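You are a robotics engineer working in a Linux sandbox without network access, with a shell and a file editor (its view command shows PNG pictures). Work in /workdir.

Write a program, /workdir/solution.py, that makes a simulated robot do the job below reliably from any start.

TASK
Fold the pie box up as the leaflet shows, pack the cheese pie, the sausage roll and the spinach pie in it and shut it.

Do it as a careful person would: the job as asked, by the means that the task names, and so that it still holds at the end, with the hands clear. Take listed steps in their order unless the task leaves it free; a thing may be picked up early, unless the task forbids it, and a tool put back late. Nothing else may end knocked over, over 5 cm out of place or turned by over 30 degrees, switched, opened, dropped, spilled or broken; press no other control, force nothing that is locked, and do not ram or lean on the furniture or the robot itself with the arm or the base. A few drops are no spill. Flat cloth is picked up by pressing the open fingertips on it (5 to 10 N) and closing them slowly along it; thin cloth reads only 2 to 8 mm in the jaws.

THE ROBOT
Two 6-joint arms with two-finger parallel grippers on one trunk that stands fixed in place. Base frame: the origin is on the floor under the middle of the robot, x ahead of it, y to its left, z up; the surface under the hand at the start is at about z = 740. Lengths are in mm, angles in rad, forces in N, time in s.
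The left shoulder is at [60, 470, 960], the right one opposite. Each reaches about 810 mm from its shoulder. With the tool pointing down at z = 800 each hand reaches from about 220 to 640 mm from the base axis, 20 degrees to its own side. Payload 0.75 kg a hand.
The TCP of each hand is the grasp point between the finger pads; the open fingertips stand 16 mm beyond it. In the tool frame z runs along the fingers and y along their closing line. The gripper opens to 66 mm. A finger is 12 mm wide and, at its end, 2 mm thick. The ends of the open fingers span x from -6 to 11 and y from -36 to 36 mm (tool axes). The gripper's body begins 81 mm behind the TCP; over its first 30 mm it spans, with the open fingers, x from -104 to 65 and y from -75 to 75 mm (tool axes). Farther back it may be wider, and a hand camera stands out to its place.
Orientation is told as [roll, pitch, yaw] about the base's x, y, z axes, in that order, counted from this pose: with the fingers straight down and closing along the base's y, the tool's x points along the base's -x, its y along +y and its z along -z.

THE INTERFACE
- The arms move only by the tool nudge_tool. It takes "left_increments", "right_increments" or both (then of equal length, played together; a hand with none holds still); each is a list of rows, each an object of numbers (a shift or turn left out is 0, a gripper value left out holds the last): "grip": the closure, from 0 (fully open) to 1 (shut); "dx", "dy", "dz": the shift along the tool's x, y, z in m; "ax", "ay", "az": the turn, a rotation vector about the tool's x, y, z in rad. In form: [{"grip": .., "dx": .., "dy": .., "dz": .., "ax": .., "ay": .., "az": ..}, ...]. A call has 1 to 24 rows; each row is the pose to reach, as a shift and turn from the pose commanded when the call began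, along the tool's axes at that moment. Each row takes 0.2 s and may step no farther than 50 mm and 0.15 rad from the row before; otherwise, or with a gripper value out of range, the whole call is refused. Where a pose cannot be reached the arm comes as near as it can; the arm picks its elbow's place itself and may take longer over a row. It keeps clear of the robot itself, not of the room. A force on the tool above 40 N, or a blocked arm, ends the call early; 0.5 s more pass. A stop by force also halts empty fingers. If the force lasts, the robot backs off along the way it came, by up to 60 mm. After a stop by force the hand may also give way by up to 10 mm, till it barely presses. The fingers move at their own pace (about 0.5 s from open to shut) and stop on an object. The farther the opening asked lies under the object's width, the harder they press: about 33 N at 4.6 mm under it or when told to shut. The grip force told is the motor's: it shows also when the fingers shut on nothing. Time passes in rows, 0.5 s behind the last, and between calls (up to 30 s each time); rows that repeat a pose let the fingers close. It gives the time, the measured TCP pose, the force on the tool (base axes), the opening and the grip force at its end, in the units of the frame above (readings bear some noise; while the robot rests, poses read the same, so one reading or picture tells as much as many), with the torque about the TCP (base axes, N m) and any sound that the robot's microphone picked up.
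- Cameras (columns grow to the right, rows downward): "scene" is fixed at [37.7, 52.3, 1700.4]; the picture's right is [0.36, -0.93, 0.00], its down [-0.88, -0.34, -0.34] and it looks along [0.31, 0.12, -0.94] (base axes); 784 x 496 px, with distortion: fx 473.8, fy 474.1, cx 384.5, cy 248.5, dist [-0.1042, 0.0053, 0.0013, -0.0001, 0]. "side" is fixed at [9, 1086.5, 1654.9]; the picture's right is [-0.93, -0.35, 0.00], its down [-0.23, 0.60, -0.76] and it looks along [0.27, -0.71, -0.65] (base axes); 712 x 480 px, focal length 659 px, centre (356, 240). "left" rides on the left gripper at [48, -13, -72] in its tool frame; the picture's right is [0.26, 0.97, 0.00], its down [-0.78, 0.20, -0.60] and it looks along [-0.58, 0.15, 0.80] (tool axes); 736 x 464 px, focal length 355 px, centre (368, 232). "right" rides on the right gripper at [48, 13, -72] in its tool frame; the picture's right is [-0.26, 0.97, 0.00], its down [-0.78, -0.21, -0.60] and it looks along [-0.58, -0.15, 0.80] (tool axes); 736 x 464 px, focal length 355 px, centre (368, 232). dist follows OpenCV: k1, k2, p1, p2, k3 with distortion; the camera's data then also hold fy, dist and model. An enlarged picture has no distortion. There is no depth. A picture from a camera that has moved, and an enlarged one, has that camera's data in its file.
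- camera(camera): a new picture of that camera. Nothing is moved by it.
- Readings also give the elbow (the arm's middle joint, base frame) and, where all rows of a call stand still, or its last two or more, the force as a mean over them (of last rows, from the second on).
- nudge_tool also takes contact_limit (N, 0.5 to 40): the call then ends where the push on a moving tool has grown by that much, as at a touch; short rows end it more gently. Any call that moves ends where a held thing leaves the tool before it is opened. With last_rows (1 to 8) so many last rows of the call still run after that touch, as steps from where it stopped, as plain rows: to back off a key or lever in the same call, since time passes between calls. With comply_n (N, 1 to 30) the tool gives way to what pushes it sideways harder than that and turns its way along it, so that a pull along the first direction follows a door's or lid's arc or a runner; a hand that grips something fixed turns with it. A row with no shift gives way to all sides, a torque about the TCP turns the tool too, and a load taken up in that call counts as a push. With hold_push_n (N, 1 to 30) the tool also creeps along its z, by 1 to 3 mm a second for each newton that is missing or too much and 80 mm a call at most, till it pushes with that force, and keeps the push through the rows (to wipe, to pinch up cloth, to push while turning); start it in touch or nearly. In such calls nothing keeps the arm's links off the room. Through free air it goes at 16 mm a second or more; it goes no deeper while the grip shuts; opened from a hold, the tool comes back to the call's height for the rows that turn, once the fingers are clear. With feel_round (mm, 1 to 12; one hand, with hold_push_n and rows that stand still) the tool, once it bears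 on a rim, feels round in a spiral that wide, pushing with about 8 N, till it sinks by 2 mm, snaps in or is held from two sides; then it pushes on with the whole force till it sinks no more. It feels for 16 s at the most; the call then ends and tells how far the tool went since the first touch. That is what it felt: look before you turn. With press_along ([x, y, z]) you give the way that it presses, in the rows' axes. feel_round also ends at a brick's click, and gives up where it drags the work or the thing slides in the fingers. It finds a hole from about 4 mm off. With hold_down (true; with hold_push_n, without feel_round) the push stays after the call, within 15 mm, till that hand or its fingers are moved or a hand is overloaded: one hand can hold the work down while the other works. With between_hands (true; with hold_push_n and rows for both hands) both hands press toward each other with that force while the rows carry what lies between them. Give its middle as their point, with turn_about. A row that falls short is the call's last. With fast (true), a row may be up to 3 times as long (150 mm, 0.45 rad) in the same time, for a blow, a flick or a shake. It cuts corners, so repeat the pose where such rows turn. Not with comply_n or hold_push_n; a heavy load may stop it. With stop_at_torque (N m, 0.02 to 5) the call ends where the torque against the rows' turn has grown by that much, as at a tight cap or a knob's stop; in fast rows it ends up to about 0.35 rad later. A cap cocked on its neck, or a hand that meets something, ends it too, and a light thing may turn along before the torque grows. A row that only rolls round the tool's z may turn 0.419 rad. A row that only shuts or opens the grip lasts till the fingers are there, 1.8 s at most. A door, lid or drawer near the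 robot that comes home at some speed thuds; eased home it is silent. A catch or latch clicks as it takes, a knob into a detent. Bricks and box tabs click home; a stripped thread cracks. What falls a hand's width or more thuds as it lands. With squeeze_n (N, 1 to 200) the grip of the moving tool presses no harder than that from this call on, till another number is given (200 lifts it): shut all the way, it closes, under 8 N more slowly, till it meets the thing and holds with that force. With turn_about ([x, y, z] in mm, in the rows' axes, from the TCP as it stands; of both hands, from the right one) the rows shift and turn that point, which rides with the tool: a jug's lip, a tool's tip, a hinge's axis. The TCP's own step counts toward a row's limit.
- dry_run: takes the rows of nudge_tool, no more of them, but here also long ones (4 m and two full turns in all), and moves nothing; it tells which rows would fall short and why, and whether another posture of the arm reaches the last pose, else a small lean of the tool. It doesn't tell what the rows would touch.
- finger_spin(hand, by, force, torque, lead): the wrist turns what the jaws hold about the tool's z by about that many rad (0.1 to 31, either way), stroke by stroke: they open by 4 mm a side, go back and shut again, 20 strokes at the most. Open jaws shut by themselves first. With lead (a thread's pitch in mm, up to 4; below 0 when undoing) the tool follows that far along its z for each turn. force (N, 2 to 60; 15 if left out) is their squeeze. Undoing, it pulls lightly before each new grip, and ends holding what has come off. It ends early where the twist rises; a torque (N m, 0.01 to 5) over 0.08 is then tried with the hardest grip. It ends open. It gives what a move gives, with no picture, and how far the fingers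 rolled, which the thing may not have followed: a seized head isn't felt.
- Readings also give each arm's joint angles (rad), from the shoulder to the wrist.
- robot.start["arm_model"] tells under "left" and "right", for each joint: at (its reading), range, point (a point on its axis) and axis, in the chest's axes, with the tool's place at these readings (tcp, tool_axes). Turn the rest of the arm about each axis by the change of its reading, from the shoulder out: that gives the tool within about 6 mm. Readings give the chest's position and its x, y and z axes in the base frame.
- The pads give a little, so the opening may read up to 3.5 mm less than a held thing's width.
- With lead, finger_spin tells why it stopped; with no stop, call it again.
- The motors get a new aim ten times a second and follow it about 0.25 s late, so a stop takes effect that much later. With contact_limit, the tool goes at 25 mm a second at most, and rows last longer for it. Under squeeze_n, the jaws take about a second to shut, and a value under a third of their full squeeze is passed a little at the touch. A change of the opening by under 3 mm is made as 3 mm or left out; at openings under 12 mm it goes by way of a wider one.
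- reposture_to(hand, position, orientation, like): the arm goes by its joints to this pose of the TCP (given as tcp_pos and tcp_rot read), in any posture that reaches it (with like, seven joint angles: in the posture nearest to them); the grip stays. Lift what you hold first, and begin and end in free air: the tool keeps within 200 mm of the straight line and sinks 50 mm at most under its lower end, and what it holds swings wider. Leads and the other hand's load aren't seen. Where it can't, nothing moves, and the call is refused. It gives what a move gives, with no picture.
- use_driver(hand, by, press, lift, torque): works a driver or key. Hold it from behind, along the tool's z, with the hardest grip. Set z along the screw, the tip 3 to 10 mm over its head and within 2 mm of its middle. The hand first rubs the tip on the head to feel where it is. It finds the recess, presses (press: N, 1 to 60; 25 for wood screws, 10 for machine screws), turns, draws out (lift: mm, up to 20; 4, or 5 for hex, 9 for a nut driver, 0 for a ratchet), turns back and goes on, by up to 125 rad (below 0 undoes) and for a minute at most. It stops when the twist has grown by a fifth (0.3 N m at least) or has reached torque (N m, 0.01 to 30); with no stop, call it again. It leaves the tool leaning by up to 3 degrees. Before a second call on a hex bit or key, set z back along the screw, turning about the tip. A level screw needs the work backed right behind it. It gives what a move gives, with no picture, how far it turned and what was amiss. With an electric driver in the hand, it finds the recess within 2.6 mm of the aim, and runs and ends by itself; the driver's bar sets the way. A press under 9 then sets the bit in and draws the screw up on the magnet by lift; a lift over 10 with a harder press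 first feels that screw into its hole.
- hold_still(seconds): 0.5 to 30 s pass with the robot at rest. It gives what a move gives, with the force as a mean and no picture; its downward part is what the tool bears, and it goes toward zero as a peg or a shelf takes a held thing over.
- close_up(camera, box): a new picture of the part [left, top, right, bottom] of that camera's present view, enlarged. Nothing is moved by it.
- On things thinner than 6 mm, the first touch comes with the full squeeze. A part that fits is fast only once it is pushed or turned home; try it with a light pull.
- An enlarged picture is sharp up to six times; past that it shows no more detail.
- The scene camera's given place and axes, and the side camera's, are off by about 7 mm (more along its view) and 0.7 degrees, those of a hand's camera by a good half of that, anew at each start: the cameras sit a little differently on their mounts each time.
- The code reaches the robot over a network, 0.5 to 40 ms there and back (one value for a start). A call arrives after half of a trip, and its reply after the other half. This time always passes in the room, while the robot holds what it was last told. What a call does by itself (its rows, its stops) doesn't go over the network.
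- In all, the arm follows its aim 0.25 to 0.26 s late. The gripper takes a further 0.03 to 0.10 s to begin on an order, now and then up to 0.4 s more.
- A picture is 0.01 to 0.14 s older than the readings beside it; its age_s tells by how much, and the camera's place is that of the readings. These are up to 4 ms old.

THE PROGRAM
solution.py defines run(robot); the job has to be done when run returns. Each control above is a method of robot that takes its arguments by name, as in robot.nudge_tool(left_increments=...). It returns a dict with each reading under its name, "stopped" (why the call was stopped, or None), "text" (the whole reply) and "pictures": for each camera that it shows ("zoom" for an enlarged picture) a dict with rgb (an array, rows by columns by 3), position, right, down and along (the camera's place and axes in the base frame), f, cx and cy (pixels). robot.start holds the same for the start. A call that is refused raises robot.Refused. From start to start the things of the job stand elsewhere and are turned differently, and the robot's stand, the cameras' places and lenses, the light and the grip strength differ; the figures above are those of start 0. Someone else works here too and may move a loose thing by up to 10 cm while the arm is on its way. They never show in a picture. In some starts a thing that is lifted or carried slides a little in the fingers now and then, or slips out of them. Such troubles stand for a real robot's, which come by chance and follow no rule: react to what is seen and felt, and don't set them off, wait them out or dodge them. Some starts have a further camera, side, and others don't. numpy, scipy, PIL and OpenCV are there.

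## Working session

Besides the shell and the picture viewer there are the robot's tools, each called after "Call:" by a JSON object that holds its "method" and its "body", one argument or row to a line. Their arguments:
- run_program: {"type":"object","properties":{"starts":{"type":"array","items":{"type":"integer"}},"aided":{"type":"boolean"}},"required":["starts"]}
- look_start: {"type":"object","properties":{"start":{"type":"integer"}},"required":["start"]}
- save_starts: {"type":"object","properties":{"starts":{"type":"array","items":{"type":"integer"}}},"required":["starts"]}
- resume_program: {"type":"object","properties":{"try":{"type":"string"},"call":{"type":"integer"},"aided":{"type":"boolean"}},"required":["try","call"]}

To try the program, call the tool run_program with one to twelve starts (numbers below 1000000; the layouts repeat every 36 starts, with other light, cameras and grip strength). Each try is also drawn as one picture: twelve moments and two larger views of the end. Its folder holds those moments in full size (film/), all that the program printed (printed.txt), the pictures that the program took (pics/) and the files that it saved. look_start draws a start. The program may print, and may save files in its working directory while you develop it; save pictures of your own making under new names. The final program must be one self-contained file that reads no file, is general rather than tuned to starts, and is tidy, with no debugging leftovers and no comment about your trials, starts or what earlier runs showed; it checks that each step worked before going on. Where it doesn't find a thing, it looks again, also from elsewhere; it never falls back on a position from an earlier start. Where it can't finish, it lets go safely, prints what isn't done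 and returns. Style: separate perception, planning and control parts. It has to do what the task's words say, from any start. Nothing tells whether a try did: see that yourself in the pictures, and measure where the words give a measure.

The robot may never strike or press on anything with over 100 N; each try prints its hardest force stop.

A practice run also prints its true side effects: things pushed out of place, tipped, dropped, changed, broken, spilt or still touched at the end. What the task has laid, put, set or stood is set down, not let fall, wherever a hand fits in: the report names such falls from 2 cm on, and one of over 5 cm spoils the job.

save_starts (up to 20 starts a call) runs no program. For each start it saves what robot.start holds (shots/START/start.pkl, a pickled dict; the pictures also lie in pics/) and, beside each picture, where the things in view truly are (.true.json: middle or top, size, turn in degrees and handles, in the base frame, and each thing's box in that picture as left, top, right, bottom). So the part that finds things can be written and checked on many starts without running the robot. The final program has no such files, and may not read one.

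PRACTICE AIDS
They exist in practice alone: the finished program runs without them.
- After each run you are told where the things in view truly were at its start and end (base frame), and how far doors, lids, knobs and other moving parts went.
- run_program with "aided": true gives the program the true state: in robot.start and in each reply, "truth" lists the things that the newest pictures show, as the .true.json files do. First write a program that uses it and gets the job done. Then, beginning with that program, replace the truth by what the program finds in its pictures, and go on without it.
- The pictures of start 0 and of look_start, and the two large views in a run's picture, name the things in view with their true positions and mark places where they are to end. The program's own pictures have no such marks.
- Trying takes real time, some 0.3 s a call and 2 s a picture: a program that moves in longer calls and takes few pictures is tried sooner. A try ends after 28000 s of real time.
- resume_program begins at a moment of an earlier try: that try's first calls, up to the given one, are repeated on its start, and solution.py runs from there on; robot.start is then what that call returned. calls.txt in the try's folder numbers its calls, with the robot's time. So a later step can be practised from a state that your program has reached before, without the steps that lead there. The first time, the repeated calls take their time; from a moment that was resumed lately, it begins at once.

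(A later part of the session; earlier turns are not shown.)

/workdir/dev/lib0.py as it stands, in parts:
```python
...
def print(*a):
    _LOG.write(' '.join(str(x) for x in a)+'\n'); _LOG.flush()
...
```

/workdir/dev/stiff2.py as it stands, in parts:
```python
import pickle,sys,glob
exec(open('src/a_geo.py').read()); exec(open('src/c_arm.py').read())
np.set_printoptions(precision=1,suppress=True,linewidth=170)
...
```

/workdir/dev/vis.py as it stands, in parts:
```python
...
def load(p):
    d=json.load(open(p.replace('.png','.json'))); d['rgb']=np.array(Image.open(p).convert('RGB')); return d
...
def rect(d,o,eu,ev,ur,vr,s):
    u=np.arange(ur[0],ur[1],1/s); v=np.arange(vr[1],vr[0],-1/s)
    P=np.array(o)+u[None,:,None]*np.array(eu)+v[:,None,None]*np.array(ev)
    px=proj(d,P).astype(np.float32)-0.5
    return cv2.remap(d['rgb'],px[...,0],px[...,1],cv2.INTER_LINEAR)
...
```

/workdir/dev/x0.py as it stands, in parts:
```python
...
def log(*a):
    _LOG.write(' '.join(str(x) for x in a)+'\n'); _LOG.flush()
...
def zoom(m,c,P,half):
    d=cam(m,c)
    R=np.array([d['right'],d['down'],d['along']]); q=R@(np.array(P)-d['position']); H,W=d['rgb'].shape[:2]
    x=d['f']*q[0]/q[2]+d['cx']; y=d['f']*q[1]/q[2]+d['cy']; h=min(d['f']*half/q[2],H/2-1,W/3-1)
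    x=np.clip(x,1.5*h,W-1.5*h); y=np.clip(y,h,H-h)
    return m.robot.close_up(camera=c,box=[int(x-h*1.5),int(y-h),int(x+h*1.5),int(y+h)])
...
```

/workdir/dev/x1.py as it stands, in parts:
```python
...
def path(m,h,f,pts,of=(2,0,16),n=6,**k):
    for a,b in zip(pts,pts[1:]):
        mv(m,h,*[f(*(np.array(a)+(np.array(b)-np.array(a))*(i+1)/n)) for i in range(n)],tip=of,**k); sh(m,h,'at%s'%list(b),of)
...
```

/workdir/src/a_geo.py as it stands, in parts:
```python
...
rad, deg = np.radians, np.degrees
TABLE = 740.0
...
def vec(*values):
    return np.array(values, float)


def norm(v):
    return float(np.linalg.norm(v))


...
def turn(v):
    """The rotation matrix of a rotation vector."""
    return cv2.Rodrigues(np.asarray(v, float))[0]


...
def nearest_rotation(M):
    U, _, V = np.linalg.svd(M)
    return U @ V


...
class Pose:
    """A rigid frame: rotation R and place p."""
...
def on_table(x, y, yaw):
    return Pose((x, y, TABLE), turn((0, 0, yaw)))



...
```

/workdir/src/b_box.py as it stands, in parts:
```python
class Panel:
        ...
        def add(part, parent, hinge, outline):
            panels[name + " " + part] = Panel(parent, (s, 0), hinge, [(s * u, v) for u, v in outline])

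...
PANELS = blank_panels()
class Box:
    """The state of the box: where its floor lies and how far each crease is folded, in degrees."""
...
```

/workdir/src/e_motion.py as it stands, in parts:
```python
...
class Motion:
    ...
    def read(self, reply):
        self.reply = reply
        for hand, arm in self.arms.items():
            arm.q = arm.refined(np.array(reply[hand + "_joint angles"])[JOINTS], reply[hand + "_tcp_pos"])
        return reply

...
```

View /workdir/pics/tops.png

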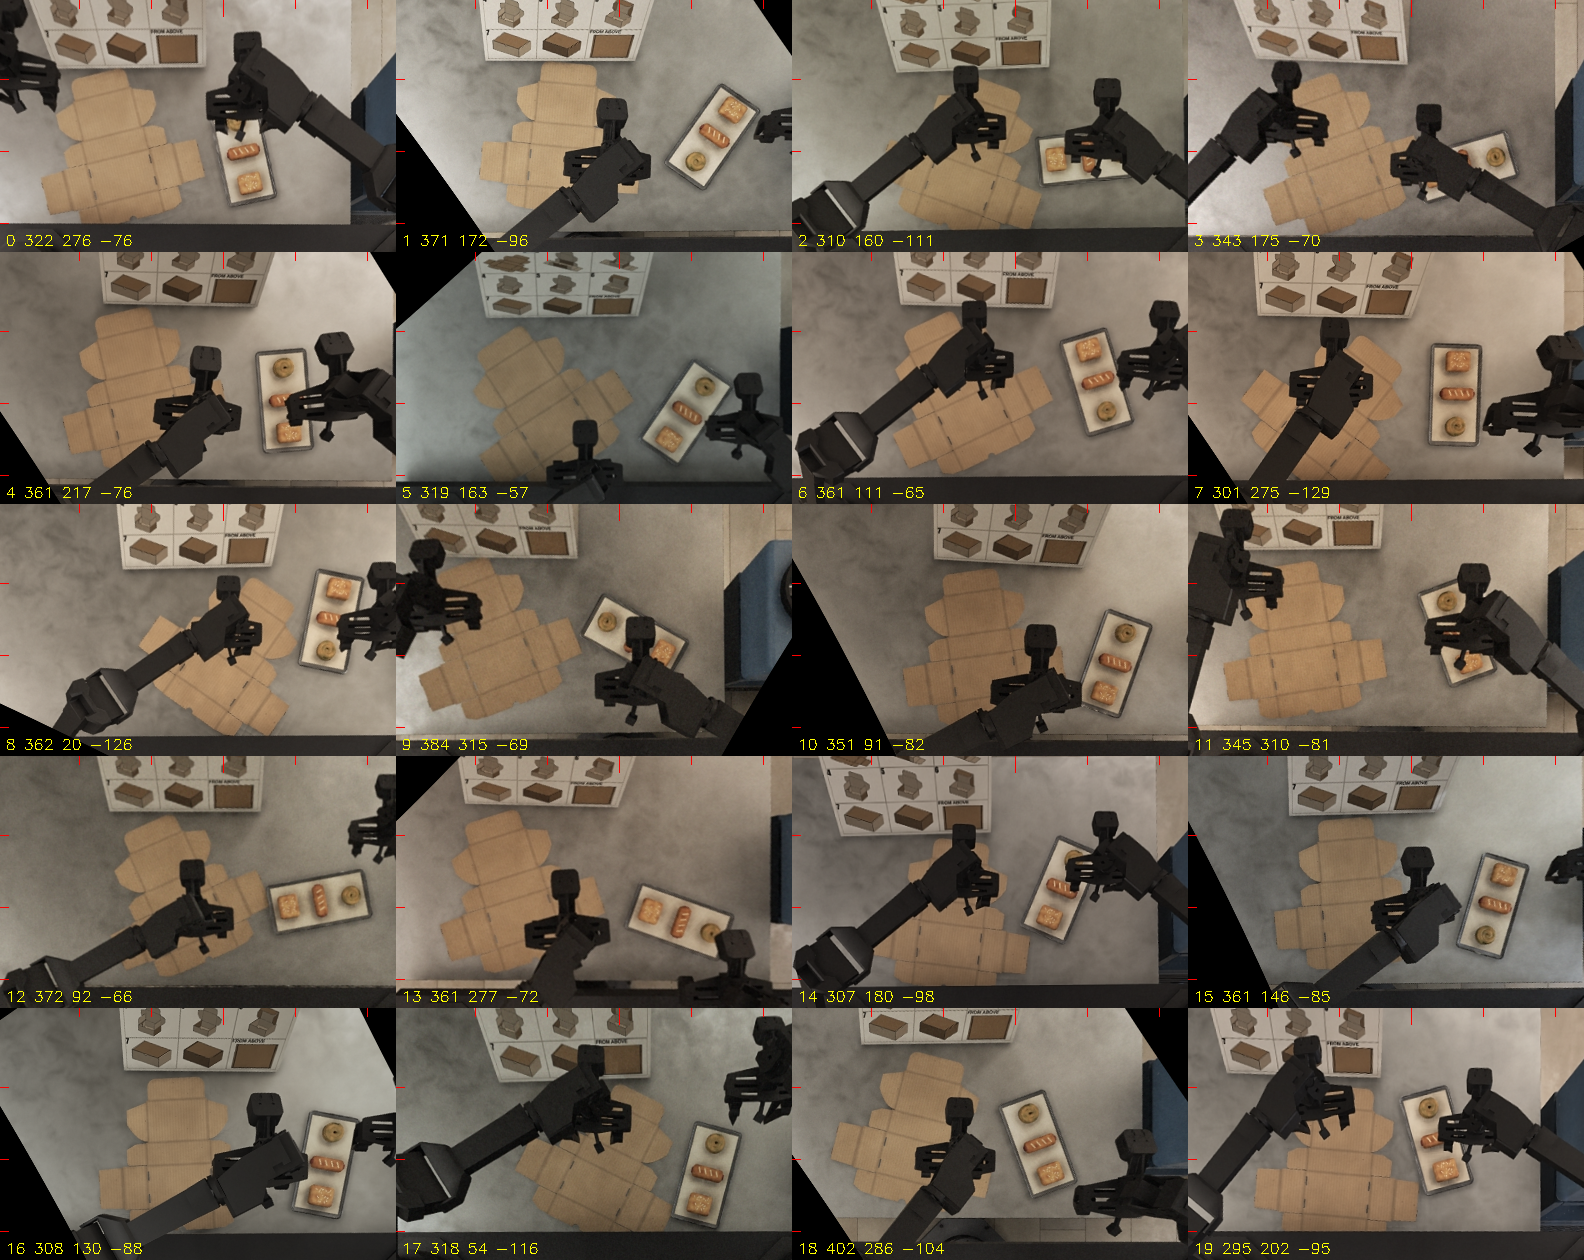

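```bash
cd /workdir && cat runs/059_start1/pics/358_zoom.json; echo; cat runs/059_start1/pics/357_scene.json; echo; python3 - <<'E'
import pickle,sys,json; sys.path.insert(0,'dev')
from vis import *
print(Image.open('runs/059_start1/pics/358_zoom.png').size)
for s in range(20):
    st=pickle.load(open(f'shots/{s}/start.pkl','rb')); tt=json.load(open(f'shots/{s}/pics/000_scene.true.json'))['things']; t=[t for t in tt if t['name']=='pie box']
    o=[]
    for c in('scene','left','right'):
        d=st['pictures'][c]; im=rect(d,(0,0,741),(0,-1,0),(1,0,0),(-500,300),(220,600),0.2).reshape(-1,3).astype(float); im=im[im.sum(1)>0]
        ch=np.log(im[:,0]+12)-np.log(im[:,2]+12); L=im.mean(1); ref=np.percentile(L,70); br=L>0.55*ref
        thr=cv2.threshold(np.uint8(np.clip(ch[br]*128+64,0,255)),0,1,cv2.THRESH_OTSU)[0]/128-.5
        o.append('%s tab %.2f/%3d card %.2f/%3d dark %.2f/%3d(%3d)'%(c[0],np.median(ch[br&(ch<thr)]),np.median(L[br&(ch<thr)]),np.median(ch[br&(ch>thr)]),np.median(L[br&(ch>thr)]),*((np.median(ch[~br]),np.median(L[~br]),np.percentile(L[~br],90)) if (~br).sum()>30 else (0,0,0))))
    print(s,t[0]['centre'][2] if t else None,' | '.join(o))
E
```

```text
{"position": [254.6, 269.0, 1731.3], "right": [-0.8233, -0.5676, 0.0], "down": [-0.5451, 0.7906, -0.279], "along": [0.1583, -0.2297, -0.9603], "f": 2739.4, "cx": 305.5, "cy": -22.0, "age_s": 0.084}
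{"position": [254.6, 269.0, 1731.3], "right": [-0.8233, -0.5676, 0.0], "down": [-0.5451, 0.7906, -0.279], "along": [0.1583, -0.2297, -0.9603], "f": 560.7, "cx": 384.5, "cy": 248.5, "fy": 561.0, "dist": [-0.1042, 0.0053, 0.0013, -0.0001, 0], "model": "radial", "age_s": 0.054}
(784, 501)
0 741.0 s tab 0.15/136 card 0.44/140 dark 0.14/ 35( 51) | l tab 0.36/168 card 0.69/149 dark 0.49/ 31( 35) | r tab 0.16/155 card 0.48/135 dark 0.19/ 25( 67)
1 741.0 s tab 0.11/142 card 0.40/154 dark 0.09/ 45( 53) | l tab 0.05/150 card 0.39/113 dark 0.07/ 17( 23) | r tab 0.11/143 card 0.68/116 dark 0.11/ 24( 68)
2 741.0 s tab 0.17/114 card 0.47/124 dark 0.14/ 34( 50) | l tab 0.21/164 card 0.54/134 dark 0.23/ 24( 28) | r tab 0.23/128 card 0.51/134 dark 0.20/ 24( 31)
3 741.0 s tab 0.17/114 card 0.46/136 dark 0.15/ 34( 47) | l tab 0.13/189 card 0.47/154 dark 0.20/ 30( 34) | r tab 0.24/123 card 0.50/142 dark 0.21/ 23( 43)
4 741.0 s tab 0.19/122 card 0.50/122 dark 0.17/ 36( 48) | l tab 0.13/144 card 0.46/136 dark 0.12/ 26( 31) | r tab 0.15/119 card 0.47/118 dark 0.11/ 24( 53)
5 741.0 s tab 0.03/103 card 0.37/104 dark 0.02/ 26( 54) | l tab 0.10/115 card 0.42/ 96 dark 0.07/ 16( 19) | r tab 0.14/109 card 0.47/104 dark 0.09/ 21( 27)
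6 741.0 s tab 0.20/112 card 0.51/121 dark 0.17/ 34( 50) | l tab 0.15/176 card 0.51/128 dark 0.16/ 25( 29) | r tab 0.19/122 card 0.49/137 dark 0.14/ 28( 61)
7 741.0 s tab 0.25/122 card 0.57/123 dark 0.25/ 33( 40) | l tab 0.19/ 81 card 0.50/100 dark 0.16/ 17( 19) | r tab 0.16/108 card 0.48/110 dark 0.14/ 19( 46)
8 741.0 s tab 0.18/128 card 0.49/139 dark 0.17/ 40( 53) | l tab 0.11/143 card 0.48/112 dark 0.13/ 20( 25) | r tab 0.23/112 card 0.54/130 dark 0.21/ 28( 38)
9 741.0 s tab 0.21/105 card 0.49/115 dark 0.19/ 31( 40) | l tab 0.27/ 96 card 0.53/ 82 dark 0.24/ 15( 18) | r tab 0.34/123 card 0.61/135 dark 0.27/ 21( 52)
10 741.0 s tab 0.21/106 card 0.53/101 dark 0.20/ 28( 33) | l tab 0.19/150 card 0.52/117 dark 0.15/ 22( 26) | r tab 0.20/101 card 0.72/ 94 dark 0.16/ 25( 31)
11 741.0 s tab 0.24/117 card 0.55/128 dark 0.21/ 28( 62) | l tab 0.19/140 card 0.51/121 dark 0.25/ 26( 29) | r tab 0.17/118 card 0.49/123 dark 0.16/ 24( 46)
12 741.0 s tab 0.18/105 card 0.49/115 dark 0.15/ 34( 46) | l tab 0.18/123 card 0.53/101 dark 0.17/ 17( 23) | r tab 0.20/102 card 0.74/102 dark 0.21/ 32( 48)
13 741.0 s tab 0.22/111 card 0.52/120 dark 0.21/ 27( 41) | l tab 0.18/161 card 0.49/140 dark 0.18/ 25( 33) | r tab 0.26/120 card 0.54/132 dark 0.21/ 23( 31)
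14 741.0 s tab 0.15/103 card 0.46/110 dark 0.12/ 27( 37) | l tab 0.10/143 card 0.47/109 dark 0.13/ 17( 20) | r tab 0.15/163 card 0.47/151 dark 0.14/ 30( 42)
15 741.0 s tab 0.07/108 card 0.42/108 dark 0.04/ 36( 46) | l tab 0.07/172 card 0.43/122 dark 0.09/ 24( 28) | r tab 0.13/107 card 0.74/104 dark 0.11/ 25( 33)
16 741.0 s tab 0.10/117 card 0.43/119 dark 0.08/ 38( 48) | l tab 0.16/132 card 0.49/109 dark 0.15/ 20( 22) | r tab 0.25/110 card 0.76/101 dark 0.22/ 20( 33)
17 741.0 s tab 0.11/109 card 0.43/104 dark 0.09/ 29( 42) | l tab 0.17/148 card 0.51/121 dark 0.16/ 22( 26) | r tab 0.20/109 card 0.51/109 dark 0.14/ 20( 24)
18 741.0 s tab 0.15/117 card 0.45/124 dark 0.13/ 32( 52) | l tab 0.13/138 card 0.45/115 dark 0.12/ 20( 25) | r tab 0.15/121 card 0.45/120 dark 0.12/ 20( 51)
19 741.0 s tab 0.13/125 card 0.47/124 dark 0.11/ 32( 38) | l tab 0.12/125 card 0.46/109 dark 0.13/ 22( 26) | r tab 0.15/122 card 0.50/104 dark 0.10/ 22( 51)
```

```bash
cd /workdir && ls runs/058_start1/pics/*.png | sed 's/.*\///' | tr '\n' ' '; python3 - <<'E'
import sys,glob; sys.path.insert(0,'dev')
from vis import *
fs=sorted(glob.glob('runs/058_start1/pics/*zoom.png'))[:3]+['runs/059_start1/pics/358_zoom.png']
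T=[]
for f in fs:
    im=cv2.GaussianBlur(load(f)['rgb'].astype(np.float32),(0,0),1.2); ch=np.log(im[...,0]+6)-np.log(im[...,2]+6); L=np.log(im.mean(2)+6)
    g=np.hypot(cv2.Sobel(L,-1,1,0),cv2.Sobel(L,-1,0,1))/8
    row=[cv2.resize(a,(520,332)) for a in(im,np.dstack([np.clip(ch*255,0,255)]*3),np.dstack([np.clip(g*5000,0,255)]*3))]
    T.append(np.hstack(row))
Image.fromarray(np.vstack(T).astype(np.uint8)).save('pics/m.png')
E
```

```text
237_scene.png 250_scene.png 262_scene.png 263_zoom.png 273_zoom.png 300_zoom.png 303_zoom.png 322_scene.png 362_scene.png 364_zoom.png 
```

View /workdir/pics/m.png

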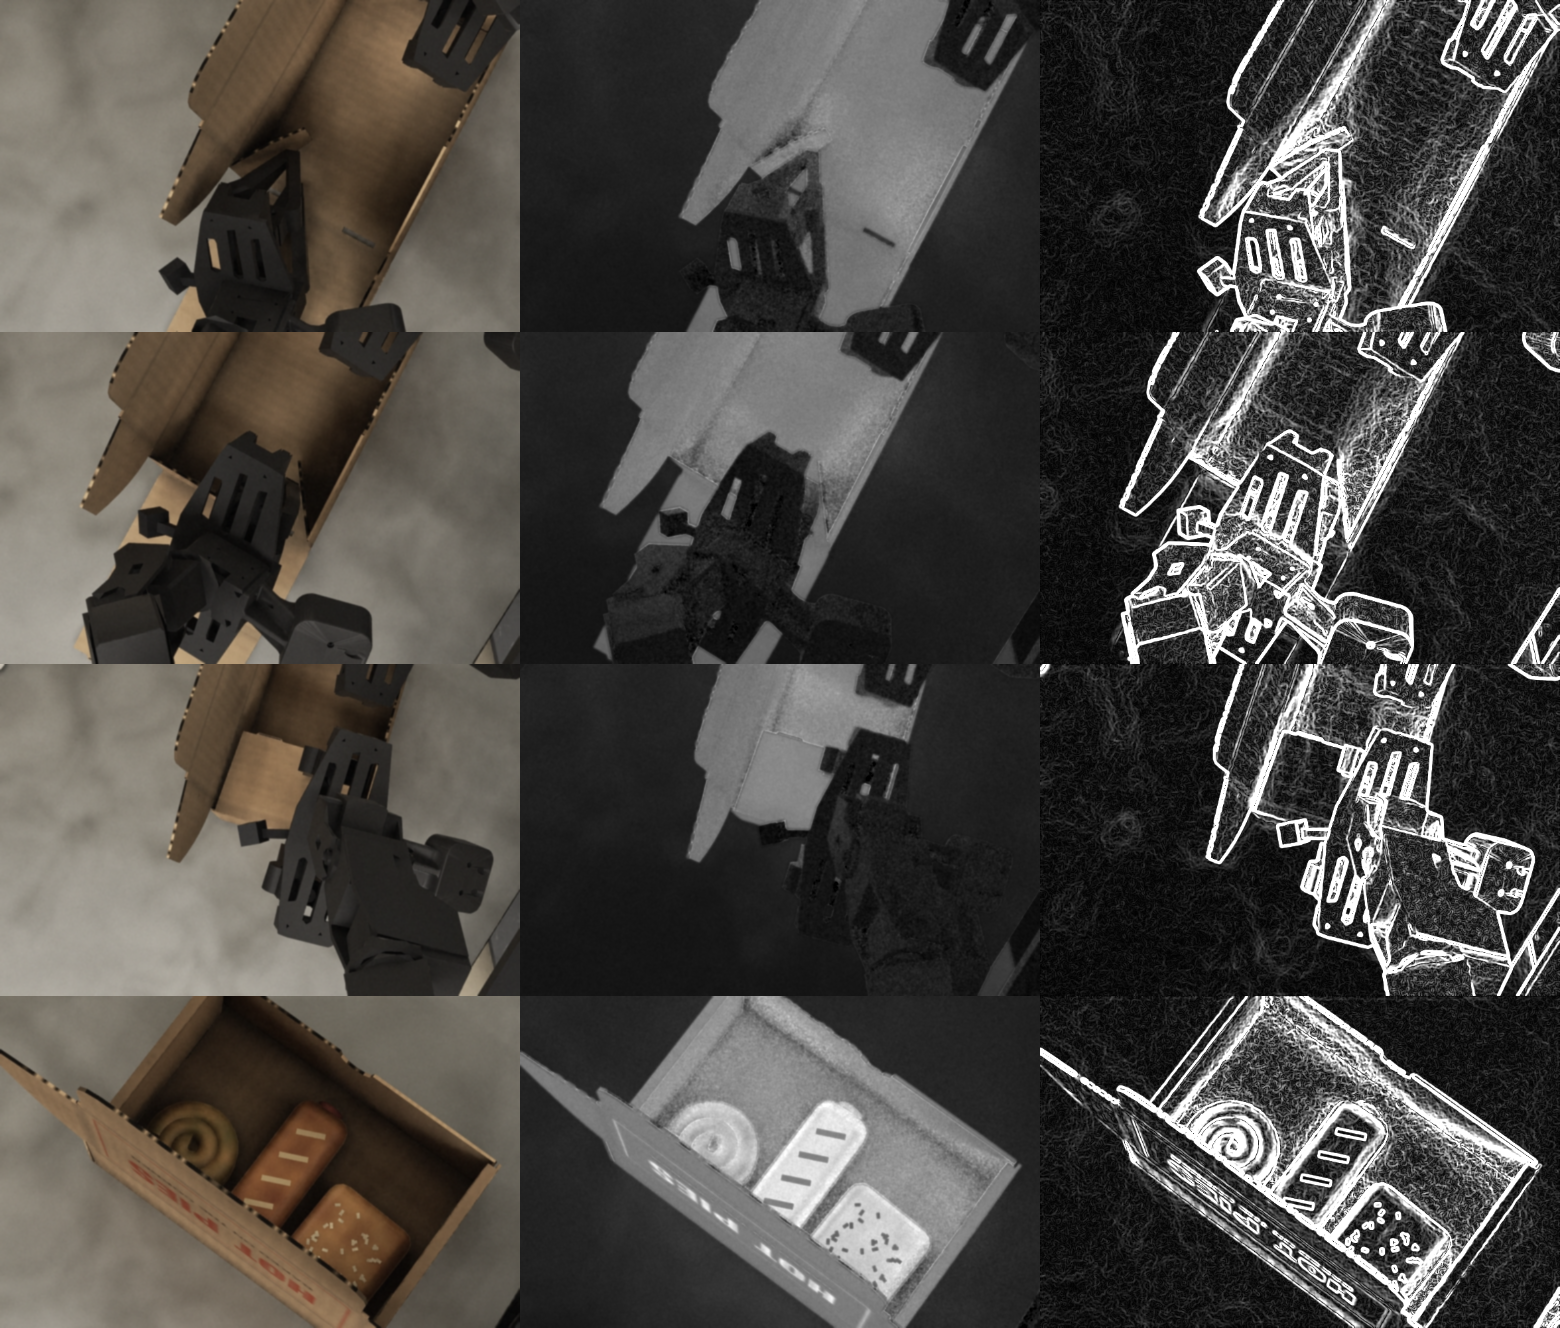

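```bash
cd /workdir
cat > src/f_see.py <<'E'


CARD_WARMTH = 0.35


class View:
    """A picture without distortion and the pose of its camera, with what it shows of card, of shading and of the arms.

    Card is told from the grey table and the black arms by its warm colour. The colour cast and the brightness are
    taken from the part of the picture around the focus points.
    """

    def __init__(self, picture, pose, focus, slack=0.0):
        self.pose, self.slack, self.f = pose, slack, picture["f"]
        self.centre = vec(picture["cx"], picture["cy"]) - 0.5
        rgb = cv2.GaussianBlur(picture["rgb"].astype(np.float32), (0, 0), 0.8) + 6
        self.size = np.array(rgb.shape[1::-1])
        self.light = np.log(rgb.mean(2))
        self.scale = norm(np.mean(focus, 0) - pose.p) / self.f
        warmth = np.log(rgb[..., 0] / rgb[..., 2])
        pixels = self.project(focus)
        x0, y0 = np.clip(pixels.min(0) - 25, 0, self.size - 120).astype(int)
        x1, y1 = np.clip(pixels.max(0) + 25, (x0 + 120, y0 + 120), self.size).astype(int)
        near, light = warmth[y0:y1:3, x0:x1:3], self.light[y0:y1:3, x0:x1:3]
        self.card = (warmth - np.median(near[near < np.percentile(near, 10) + 0.14])) / CARD_WARMTH
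        dark = (self.light < np.percentile(light, 80) - 0.8) & (self.card < 0.55)
        hidden = cv2.morphologyEx(dark.astype(np.uint8), cv2.MORPH_OPEN, self.disc(3))
        self.hidden = cv2.dilate(cv2.morphologyEx(hidden, cv2.MORPH_CLOSE, self.disc(8)), self.disc(3))
        self.shrink = max(1, round(1.6 / self.scale))
        vote = (np.clip(2 * self.card - 1, -0.6, 0.6) / 0.6 * (1 - self.hidden) * (self.card < 1.7)).astype(np.float32)
        columns, rows = self.size // self.shrink
        self.vote = cv2.resize(vote[:rows * self.shrink, :columns * self.shrink], (columns, rows),
                               interpolation=cv2.INTER_AREA)

    def disc(self, mm):
        side = 2 * max(1, round(mm / self.scale / 2)) + 1
        return cv2.getStructuringElement(cv2.MORPH_ELLIPSE, (side, side))

    def project(self, points):
        local = (np.asarray(points, float) - self.pose.p) @ self.pose.R
        return local[..., :2] / np.maximum(local[..., 2:], 8) * self.f + self.centre

    @staticmethod
    def sample(layer, pixels, outside=0):
        return cv2.remap(layer, pixels.astype(np.float32), None, cv2.INTER_LINEAR, borderValue=outside)

    def cover(self, outlines):
        """The area in square mm, within these outlines, that shows card, less that which shows something else."""
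        mask = np.zeros(self.vote.shape, np.uint8)
        for outline in outlines:
            pixels = (self.project(outline) + 0.5) / self.shrink - 0.5
            cv2.fillPoly(mask, [np.int32(np.clip(pixels, -2000, 2000) * 16)], 1, shift=4)
        return cv2.mean(self.vote, mask)[0] * cv2.countNonZero(mask) * (self.scale * self.shrink) ** 2

    def from_above(self, layer, low, high, z, grid):
        """A layer as it lies on the level z between two corners; rows run along x and columns along y."""
        x, y = np.meshgrid(*(np.arange(a, b, grid) for a, b in zip(low, high)), indexing="ij")
        smooth = cv2.GaussianBlur(layer.astype(np.float32), (0, 0), max(0.3, 0.4 * grid / self.scale))
        return cv2.remap(smooth, self.project(np.dstack([x, y, np.full(x.shape, z)])).astype(np.float32), None,
                         cv2.INTER_LINEAR, borderMode=cv2.BORDER_REPLICATE)


def blank_map():
    """For each square millimetre of the flat blank, the number of the panel that covers it."""
    chart = np.full((600, 600), -1, np.int16)
    for number, panel in enumerate(PANELS.values()):
        cv2.fillPoly(chart, [np.int32((panel.corners[:, 1::-1] + 299.5) * 16)], number, shift=4)
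    return chart


BLANK_MAP = blank_map()
RIM = np.vstack([panel.rim for panel in PANELS.values()])
RIM_NORMALS = np.vstack([panel.normals for panel in PANELS.values()])
RIM_OWNERS = np.concatenate([[number] * len(panel.rim) for number, panel in enumerate(PANELS.values())])


class Edges:
    """The points of the box's edges that a view should show, each with the way out of its panel across the sight."""

    def __init__(self, box, view, every=1):
        frames = list(box.frames().values())
        self.R, self.p = np.array([f.R for f in frames]), np.array([f.p for f in frames])
        self.eye, owners = view.pose.p, RIM_OWNERS[::every]
        R = self.R[owners]
        points = np.einsum("nij,nj->ni", R, RIM[::every]) + self.p[owners]
        outward, up = np.einsum("nij,nj->ni", R, RIM_NORMALS[::every]), R[:, :, 2]
        rays = points - self.eye
        ranges = np.linalg.norm(rays, axis=1)
        across = np.cross(np.cross(up, outward), rays / ranges[:, None])
        length = np.linalg.norm(across, axis=1)
        across *= (np.sign((across * outward).sum(1)) / np.maximum(length, 1e-6))[:, None]
        points += up * np.sign((across * up).sum(1))[:, None]
        pixels = view.project(points)
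        keep = (length > 0.3) & (rays @ view.pose.R[:, 2] > 30) & ((pixels > 4) & (pixels < view.size - 5)).all(1)
        points, across, owners, up, ranges = (a[keep] for a in (points, across, owners, up, ranges))
        beyond = (self.hits(points + 2.5 * across) - 1) * ranges
        before = (self.hits(points - 0.7 * across) - 1) * ranges
        beyond[owners, np.arange(len(owners))] = before[owners, np.arange(len(owners))] = np.inf
        flush = (np.abs(beyond) < 8) & (np.abs(self.R[:, :, 2] @ up.T) > 0.93)
        keep = (before.min(0) > -3) & (beyond.min(0) > -6) & ~flush.any(0)
        self.outer = np.isinf(beyond.min(0))[keep]
        self.points, self.across, self.owners = points[keep], across[keep], owners[keep]

    def hits(self, targets):
        """For each panel and target, the share of the way from the eye to the target at which the panel is met."""
        eye = np.einsum("kji,kj->ki", self.R, self.eye - self.p)[:, None]
        rays = (targets - self.eye) @ self.R
        shares = (1 - eye[..., 2]) / np.where(rays[..., 2] == 0, 1e-9, rays[..., 2])
        cells = np.clip(eye[..., :2] + shares[..., None] * rays[..., :2] + 300, 0, 599).astype(int)
        met = BLANK_MAP[cells[..., 0], cells[..., 1]] == np.arange(len(PANELS))[:, None]
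        return np.where(met & (shares > 0), shares, np.inf)

    def responses(self, view, reach):
        """Offsets across the edges, how much each looks like the edge (0 to 1), and which points are not hidden."""
        offsets = np.arange(-reach - 3, reach + 3.1, 0.5)
        if not len(self.points):
            return offsets[6:-6], np.zeros((0, len(offsets) - 12)), np.zeros(0, bool)
        start = view.project(self.points)
        pixels = start[:, None] + (view.project(self.points + self.across) - start)[:, None] * offsets[:, None]
        card, light = np.clip(view.sample(view.card, pixels), 0, 1.15), view.sample(view.light, pixels)
        hidden = view.sample(view.hidden, pixels, 1)[:, 6:-6] > 0
        outline = card[:, 4:-8] - card[:, 8:-4]
        shading = np.abs(light[:, 5:-7] - light[:, 7:-5] - (light[:, :-12] - light[:, 12:]) / 6)
        strength = np.where(self.outer[:, None], np.maximum(outline, 0), shading / (shading + 0.08))
        return offsets[6:-6], strength * ~hidden, ~hidden[:, hidden.shape[1] // 2]


def outlines(box):
    return [frame(PANELS[name].corners) for name, frame in box.frames().items()]


def hanging_on(name):
    """The numbers of a panel and of all that hang on it."""
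    names = {name}
    for other, panel in PANELS.items():
        if panel.parent in names:
            names.add(other)
    return [number for number, other in enumerate(PANELS) if other in names]


class Fit:
    """Fits the box to views. Its pose may be off by so many mm and rad, each crease by so many degrees."""

    def __init__(self, views, box, pose_doubt, doubts):
        self.views, self.prior = views, box
        self.names = [name for name in PANELS if doubts.get(name)]
        shifts = [view.slack for view in views for _ in range(3)]
        self.doubt = np.maximum(np.r_[pose_doubt, [doubts[name] for name in self.names], shifts], 1e-6)
        self.x = np.zeros(len(self.doubt))
        self.creases = {name: 6 + i for i, name in enumerate(self.names)}
        self.covariance, self.matched, self.missed = np.diag(self.doubt ** 2), 0, 0

    def box_at(self, x, view=None):
        """The box for these unknowns; for a view, moved by as much as that view's camera is off."""
        pose = Pose(self.prior.pose.p + x[:3], turn(x[3:6]) @ self.prior.pose.R)
        if view is not None:
            pose += x[self.shift_of(view)]
        return Box(pose, {**self.prior.angles, **{n: self.prior.angles[n] + x[i] for n, i in self.creases.items()}})

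    def shift_of(self, view):
        first = 6 + len(self.names) + 3 * self.views.index(view)
        return slice(first, first + 3)

    @property
    def box(self):
        return self.box_at(self.x)

    @property
    def agreement(self):
        """The share of the outline in view that is found where it should be."""
        return self.matched / (self.matched + self.missed + 3)

    def spread(self, name):
        """How far the crease's angle is still in doubt."""
        return float(np.sqrt(self.covariance[self.creases[name], self.creases[name]]))

    def cover(self, x):
        shapes = outlines(self.box_at(x))
        return sum(view.cover(shapes) for view in self.views) - 25 * np.sum((x / self.doubt) ** 2)

    def shading(self, x):
        score = 0.0
        for view in self.views:
            edges = Edges(self.box_at(x, view), view, 2)
            _, strength, clear = edges.responses(view, 1.5)
            score += np.sum((strength.max(1, initial=0) - 0.35)[clear])
        return score

    def climb(self, indices, steps):
        """Changes one unknown at a time, by steps of about so many mm, while the box covers the card better."""
        lever = np.r_[1, 1, 1, 150, 150, 150, [rad(150) if name in ("back", "lid") else rad(70) for name in self.names]]
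        best = self.cover(self.x)
        for step in steps:
            for _ in range(6):
                before = best
                for i in indices:
                    for sign in (1, -1) * int(step / lever[i] < 2 * self.doubt[i]):
                        x = self.x.copy()
                        x[i] += sign * step / lever[i]
                        score = self.cover(x)
                        if score > best:
                            best, self.x = score, x
                            break
                if best == before:
                    break

    def scan(self, name, edges=True):
        """Tries a crease at all angles that it may have."""
        i, angle = self.creases[name], self.prior.angles[name]
        step = 1.5 if name in ("back", "lid", "front") and edges else 3.0
        best = -np.inf, self.x
        for change in np.arange(max(-2.5 * self.doubt[i], -6 - angle), min(2.5 * self.doubt[i], 140 - angle), step):
            x = self.x.copy()
            x[i] = change
            best = max(best, (self.cover(x) / 40 + (self.shading(x) if edges else 0), x), key=lambda pair: pair[0])
        self.x = best[1]

    def slopes(self, box, edges, view):
        """How far each edge point moves across the sight with each unknown."""
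        J = np.zeros((len(edges.points), len(self.x)))
        J[:, :3] = J[:, self.shift_of(view)] = edges.across
        J[:, 3:6] = np.cross(edges.points - box.pose.p, edges.across)
        for name, i in self.creases.items():
            number, panel = list(PANELS).index(name), PANELS[name]
            frame = Pose(edges.p[number], edges.R[number])
            moved = np.cross(frame.R @ panel.axis, edges.points - frame(panel.pivot))
            J[:, i] = (moved * edges.across).sum(1) * rad(1) * np.isin(edges.owners, hanging_on(name))
        return J

    def refine(self, reaches, without=()):
        """Draws the box's edges to the nearest edges in the views, searching ever less far."""
        skipped = [number for name in without for number in hanging_on(name)]
        for reach in reaches:
            rows, self.matched, self.missed = [], 0, 0
            for view in self.views:
                box = self.box_at(self.x, view)
                edges = Edges(box, view)
                offsets, strength, clear = edges.responses(view, reach)
                clear &= ~np.isin(edges.owners, skipped)
                strength = strength * np.exp(-0.5 * (offsets / reach) ** 2)
                peak = strength.max(1, initial=0)
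                hill = np.maximum(strength - 0.6 * peak[:, None], 0)
                hill *= np.abs(offsets - offsets[strength.argmax(1)][:, None]) < 1.6
                found = hill @ offsets / (hill.sum(1) + 1e-9)
                good = clear & (peak > 0.3)
                weight = np.where(edges.outer, 1.0, 0.25) / max(1.0, view.scale / 0.7) ** 2
                rows.append(np.c_[self.slopes(box, edges, view), found, weight][good])
                self.matched += int(np.sum(good & edges.outer))
                self.missed += int(np.sum(clear & ~good & edges.outer))
            rows = np.vstack(rows)
            J, found, step = rows[:, :-2] * self.doubt, rows[:, -2], np.zeros(len(self.x))
            for _ in range(4):
                weight = rows[:, -1] / (1 + ((found - J @ step) / (0.3 * reach)) ** 2)
                scaled = np.linalg.inv((J.T * weight) @ J + np.eye(len(step)))
                step = scaled @ (J.T @ (weight * found) - self.x / self.doubt)
            self.x, self.covariance = self.x + step * self.doubt, scaled * np.outer(self.doubt, self.doubt)

    def solve(self):
        moving = [i for i in range(6 + len(self.names)) if self.doubt[i] > 1e-5]
        unsure = [name for name, i in self.creases.items() if self.doubt[i] >= 8]
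        self.climb([i for i in moving if i < 6], (32, 16, 8))
        for name in unsure:
            self.scan(name, edges=False)
        self.climb(moving, (8, 4, 2))
        small = [name for name in unsure if name not in ("back", "front")]
        if small:
            self.refine((5, 3), without=small)
        for name in small:
            self.scan(name)
        self.refine((5, 4, 3, 2.5, 2, 2))
        return self


def lying(mm, degrees):
    """The doubt about the pose of a box that lies on the table."""
    return vec(mm, mm, 0, 0, 0, rad(degrees))


def floating(mm, degrees):
    return vec(mm, mm, mm, *[rad(degrees)] * 3)


def find_box(views, angles, doubts):
    """Searches the whole table for a box with its creases at about these angles."""
    view, low, high = views[0], (200, -350), (620, 560)
    vote = cv2.resize(view.vote, tuple(view.size), interpolation=cv2.INTER_NEAREST)
    mass = cv2.GaussianBlur(np.maximum(view.from_above(vote, low, high, TABLE + 10, 10), 0), (0, 0), 7)
    middle = np.add(low, 10 * np.array(np.unravel_index(mass.argmax(), mass.shape)))
    own_middle = np.mean([shape.mean(0) for shape in outlines(Box(Pose(), angles))], 0)
    fits = []
    for yaw in rad(np.arange(0, 360, 20)):
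        pose = on_table(*(middle - (turn((0, 0, yaw)) @ own_middle)[:2]), yaw)
        fits.append(Fit(views, Box(pose, angles), lying(100, 40), doubts))
        fits[-1].climb((0, 1), (30, 15))
    best = sorted(fits, key=lambda fit: -fit.cover(fit.x))[:4]
    return max((fit.solve() for fit in best), key=lambda fit: fit.matched - fit.missed)
E
cat > dev/tsee.py <<'E'
import pickle,sys,time,json,glob
exec(''.join(open('/workdir/src/'+f).read() for f in('a_geo.py','b_box.py','c_arm.py','d_space.py','f_see.py')))
from PIL import Image
np.set_printoptions(precision=1,suppress=True,linewidth=200)
def load(p):
    d=json.load(open(p.replace('.png','.json'))); d['rgb']=np.array(Image.open(p).convert('RGB')); return d
def flat(d):
    if 'dist' not in d: return d
    K=np.array([[d['f'],0,d['cx']-.5],[0,d['fy'],d['cy']-.5],[0,0,1]]); K2=K.copy(); K2[1,1]=d['f']; return {**d,'rgb':cv2.undistort(d['rgb'],K,np.array(d['dist'],float),None,K2)}
def campose(d): return Pose(d['position'],nearest_rotation(np.array([d['right'],d['down'],d['along']]).T))
def draw(d,view,box,z=1):
    im=cv2.resize(d['rgb'],None,fx=z,fy=z,interpolation=cv2.INTER_CUBIC); im=(255*(im/255.)**0.7).astype(np.uint8); h=cv2.resize(view.hidden,im.shape[1::-1])>0; im[h]=im[h]*0.7+np.array([0,0,50])
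    e=Edges(box,view)
    for p,o in zip((view.project(e.points)+.5)*z-.5,e.outer): cv2.circle(im,(int(p[0]*16),int(p[1]*16)),18,(0,255,0) if o else (0,255,255),-1,cv2.LINE_AA,4)
    return im
def sheet(T,cols,w,out='/workdir/pics/m.png'):
    h=int(w*0.64); W=np.zeros((h*((len(T)+cols-1)//cols),w*cols,3),np.uint8)
    for i,a in enumerate(T):
        s=min(w/a.shape[1],h/a.shape[0]); a=cv2.resize(a,(int(a.shape[1]*s),int(a.shape[0]*s)),interpolation=cv2.INTER_AREA); y,x=i//cols*h,i%cols*w; W[y:y+a.shape[0],x:x+a.shape[1]]=a
    Image.fromarray(W).save(out)
E
cat > /tmp/t.py <<'E'
exec(open('/workdir/dev/tsee.py').read())
AREA=np.array([(x,y,TABLE) for x in(250,600) for y in(-350,400)],float)
for s in range(20):
    st=pickle.load(open(f'shots/{s}/start.pkl','rb')); t=[t for t in json.load(open(f'shots/{s}/pics/000_scene.true.json'))['things'] if t['name']=='pie box'][0]
    d=flat(st['pictures']['scene']); t0=time.time(); v=View(d,campose(d),AREA); f=find_box([v],{},{}); g=Fit([v],f.box,floating(15,1),{}).solve(); b=f.box
    print(s,b.pose.p[:2]-t['centre'][:2],'%.1f'%(deg(b.yaw)-t['yaw']),f.matched,f.missed,g.matched,g.missed,g.x[:3],deg(g.x[3:6]),'%.1fs'%(time.time()-t0))
E
python3 /tmp/t.py
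```

```text
0 [ 56.8 -20.3] 116.0 0 355 0 355 [0. 0. 0.] [0. 0. 0.] 0.6s
1 [-18.8  -8.7] 0.5 17 271 14 274 [ 0.   0.  -0.2] [-0. -0. -0.] 0.6s
2 [-154.1  -32.2] 11.0 0 192 1 191 [ 0.7 -0.1  0.2] [-0. -0.  0.] 0.6s
3 [-14.2  -9.3] 110.0 0 264 0 264 [0. 0. 0.] [0. 0. 0.] 0.6s
4 [187.8  -1.3] 116.0 0 348 0 348 [0. 0. 0.] [0. 0. 0.] 0.6s
5 [125.1  49.2] 137.0 0 341 0 341 [0. 0. 0.] [0. 0. 0.] 0.5s
6 [-15.7  71.1] 225.0 0 189 0 189 [0. 0. 0.] [0. 0. 0.] 0.5s
7 [-129.8  -50.7] -11.0 0 147 0 147 [0. 0. 0.] [0. 0. 0.] 0.6s
8 [-137.3  -92.1] 106.0 0 196 0 196 [0. 0. 0.] [0. 0. 0.] 0.6s
9 [-9.3 15.4] 0.3 14 380 12 381 [ 0.1 -0.  -0. ] [ 0. -0.  0.] 0.6s
10 [127.8  -3.4] 142.0 0 319 0 319 [0. 0. 0.] [0. 0. 0.] 0.6s
11 [ 15.5 -15.4] -0.3 30 375 28 377 [ 0.   0.1 -0.3] [-0. -0. -0.] 0.5s
12 [276.8  55.6] 126.0 0 404 0 404 [0. 0. 0.] [0. 0. 0.] 0.7s
13 [100.2   9.1] 12.1 11 392 12 392 [ 0.2 -0.5  0. ] [ 0.  0. -0.] 0.6s
14 [-62.9  -7.8] 178.0 0 188 0 188 [0. 0. 0.] [0. 0. 0.] 0.5s
15 [-2.1 10.2] 0.9 19 258 23 256 [-0.4  0.2 -1.5] [-0.  -0.  -0.2] 0.6s
16 [20.2 -8.4] 1.0 25 291 29 288 [-0.1  0.  -0.2] [-0.  0. -0.] 0.6s
17 [-18.  -58.8] 116.0 0 252 0 252 [0. 0. 0.] [0. 0. 0.] 0.5s
18 [-2.7 -0. ] -0.2 19 308 21 306 [-0.   0.  -0.1] [-0.  0. -0.] 0.6s
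19 [ 10.3 -34.1] 115.0 0 230 0 230 [0. 0. 0.] [0. 0. 0.] 0.5s
```

```bash
cd /workdir && python3 - <<'E'
s=open('src/f_see.py').read()
s=s.replace("""        offsets = np.arange(-reach - 3, reach + 3.1, 0.5)
""","""        step = max(0.4, 0.65 * view.scale)
        count = int(np.ceil(reach / step)) + 6
        offsets = np.arange(-count, count + 1) * step
""").replace("< 1.6\n","< 3.5 * (offsets[1] - offsets[0])\n")
open('src/f_see.py','w').write(s)
E
cat > /tmp/t2.py <<'E'
exec(open('/workdir/dev/tsee.py').read())
AREA=np.array([(x,y,TABLE) for x in(250,600) for y in(-350,400)],float); T=[]
for s in (0,4,5,7,12,19):
    st=pickle.load(open(f'shots/{s}/start.pkl','rb')); d=flat(st['pictures']['scene']); v=View(d,campose(d),AREA); T.append(np.dstack([np.uint8(v.vote*127+127)]*3))
sheet(T,3,500)
E
python3 /tmp/t2.py
```

```text
(no output)
```

View /workdir/pics/m.png

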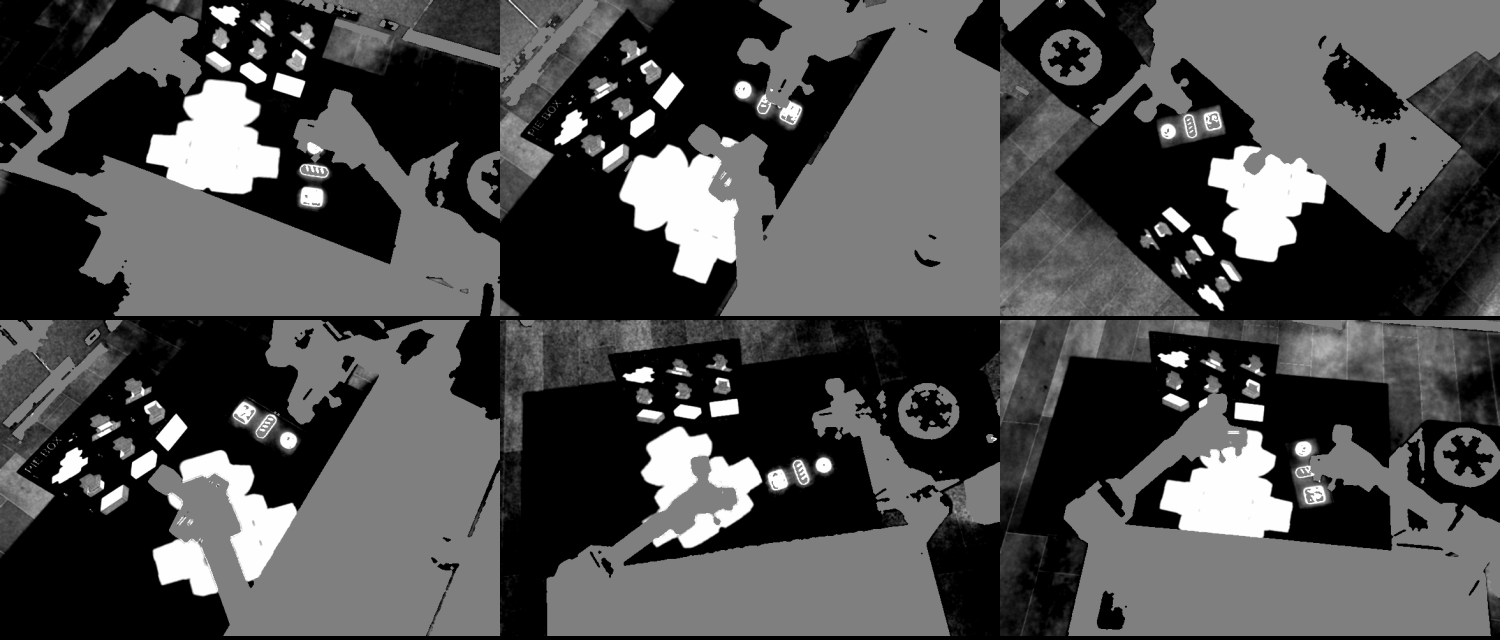

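```bash
cd /workdir && python3 /tmp/t.py
```

```text
0 [7.6 3.5] -0.0 396 19 395 19 [ 0.6  0.7 -3.3] [ 0.1 -0.8 -0. ] 0.5s
1 [-16.5  -8. ] 0.9 267 18 276 11 [  2.5   0.2 -10.2] [-0.2  0.1 -0.1] 0.6s
2 [-2.5 -5.5] 1.2 259 25 269 15 [-2.1 -0.5 10. ] [-0.3 -0.6 -0.1] 0.6s
3 [-22.7   9.8] -0.2 320 14 318 16 [ 0.4  0.4 -1.6] [-0.   0.2 -0. ] 0.6s
4 [3.9 0.5] -0.8 302 14 308 9 [-3.3 -1.2 12.2] [ 0.2 -0.5 -0. ] 0.6s
5 [13.2 13.4] -0.1 357 10 358 10 [-0.1 -0.  -0.5] [ 0.  -0.4 -0. ] 0.5s
6 [1.4 7.8] 0.6 334 7 333 7 [ 0.3 -0.  -1.1] [ 0.3 -0.4  0.1] 0.5s
7 [13.6 -8.9] 0.7 287 9 280 9 [-1.9  1.1  8.6] [-0.3 -0.6 -0. ] 0.6s
8 [-18.7   8. ] 0.8 339 29 355 17 [  3.5  -1.9 -13. ] [0.3 0.5 0.1] 0.6s
9 [-7.2 15.7] 0.3 374 22 373 22 [ 0.   0.3 -1. ] [ 0.1 -0.4 -0.1] 0.5s
10 [-8.6 -4.1] 0.3 301 6 301 7 [ 0.6 -0.2 -4.3] [ 0.3 -0.4  0. ] 0.5s
11 [ 15.8 -14.5] -0.2 389 14 386 15 [-0.1  0.6 -2.2] [-0.6 -0.9 -0.2] 0.5s
12 [-7.  -1.2] 0.2 390 29 387 32 [-0.1 -0.3  0.3] [ 0.3 -0.1  0.1] 0.7s
13 [ 9.1 -6.7] -0.4 359 13 359 14 [ 0.3 -0.3  6.8] [ 0.  -0.4 -0. ] 0.5s
14 [-10.8   6.3] 180.6 138 30 140 29 [  2.3  -0.8 -11.7] [-0.  -0.1  0.1] 0.5s
15 [-3.9 10.8] 0.7 260 20 287 8 [  1.3   0.  -13.3] [ 0.6 -0.1 -0.3] 0.6s
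16 [20.5 -9. ] 0.7 298 17 308 11 [-1.6 -0.1  7.3] [-0.  -1.1  0.1] 0.6s
17 [ 1.  14.8] -0.4 274 25 276 25 [ 1.2 -0.2 -2.7] [0.5 0.1 0.1] 0.5s
18 [-3.2  0.7] -0.2 317 8 316 7 [ 0.5 -0.  -3.4] [-0.  -0.3 -0. ] 0.7s
19 [7.8 5.4] -0.1 288 16 289 12 [-5.1 -0.5 14.9] [-0.  -0.6  0. ] 0.6s
```

```bash
cd /workdir && cat > /tmp/t2.py <<'E'
exec(open('/workdir/dev/tsee.py').read())
AREA=np.array([(x,y,TABLE) for x in(250,600) for y in(-350,400)],float); T=[]
for s in (1,5,7,10,12,18):
    st=pickle.load(open(f'shots/{s}/start.pkl','rb')); d=flat(st['pictures']['scene']); v=View(d,campose(d),AREA)
    t=[t for t in json.load(open(f'shots/{s}/pics/000_scene.true.json'))['things'] if t['name']=='pastry tray'][0]; c=np.array(t['centre'][:2])
    T.append(np.uint8(np.clip(np.exp(v.from_above(v.light,c-170,c+170,745,1))*1.2,0,255))); T.append(np.uint8(np.clip(v.from_above(v.card,c-170,c+170,755,1)*90,0,255)))
Image.fromarray(np.vstack([np.hstack(T[i:i+4]) for i in(0,4,8)])).save('pics/m.png')
E
python3 /tmp/t2.py
```

```text
Traceback (most recent call last):
  File "/tmp/t2.py", line 5, in <module>
    t=[t for t in json.load(open(f'shots/{s}/pics/000_scene.true.json'))['things'] if t['name']=='pastry tray'][0]; c=np.array(t['centre'][:2])
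      ~~~~~~~~~~~~~~~~~~~~~~~~~~~~~~~~~~~~~~~~~~~~~~~~~~~~~~~~~~~~~~~~~~~~~~~~~~~~~~~~~~~~~~~~~~~~~~~~~~~~~~~~~^^^
IndexError: list index out of range
```

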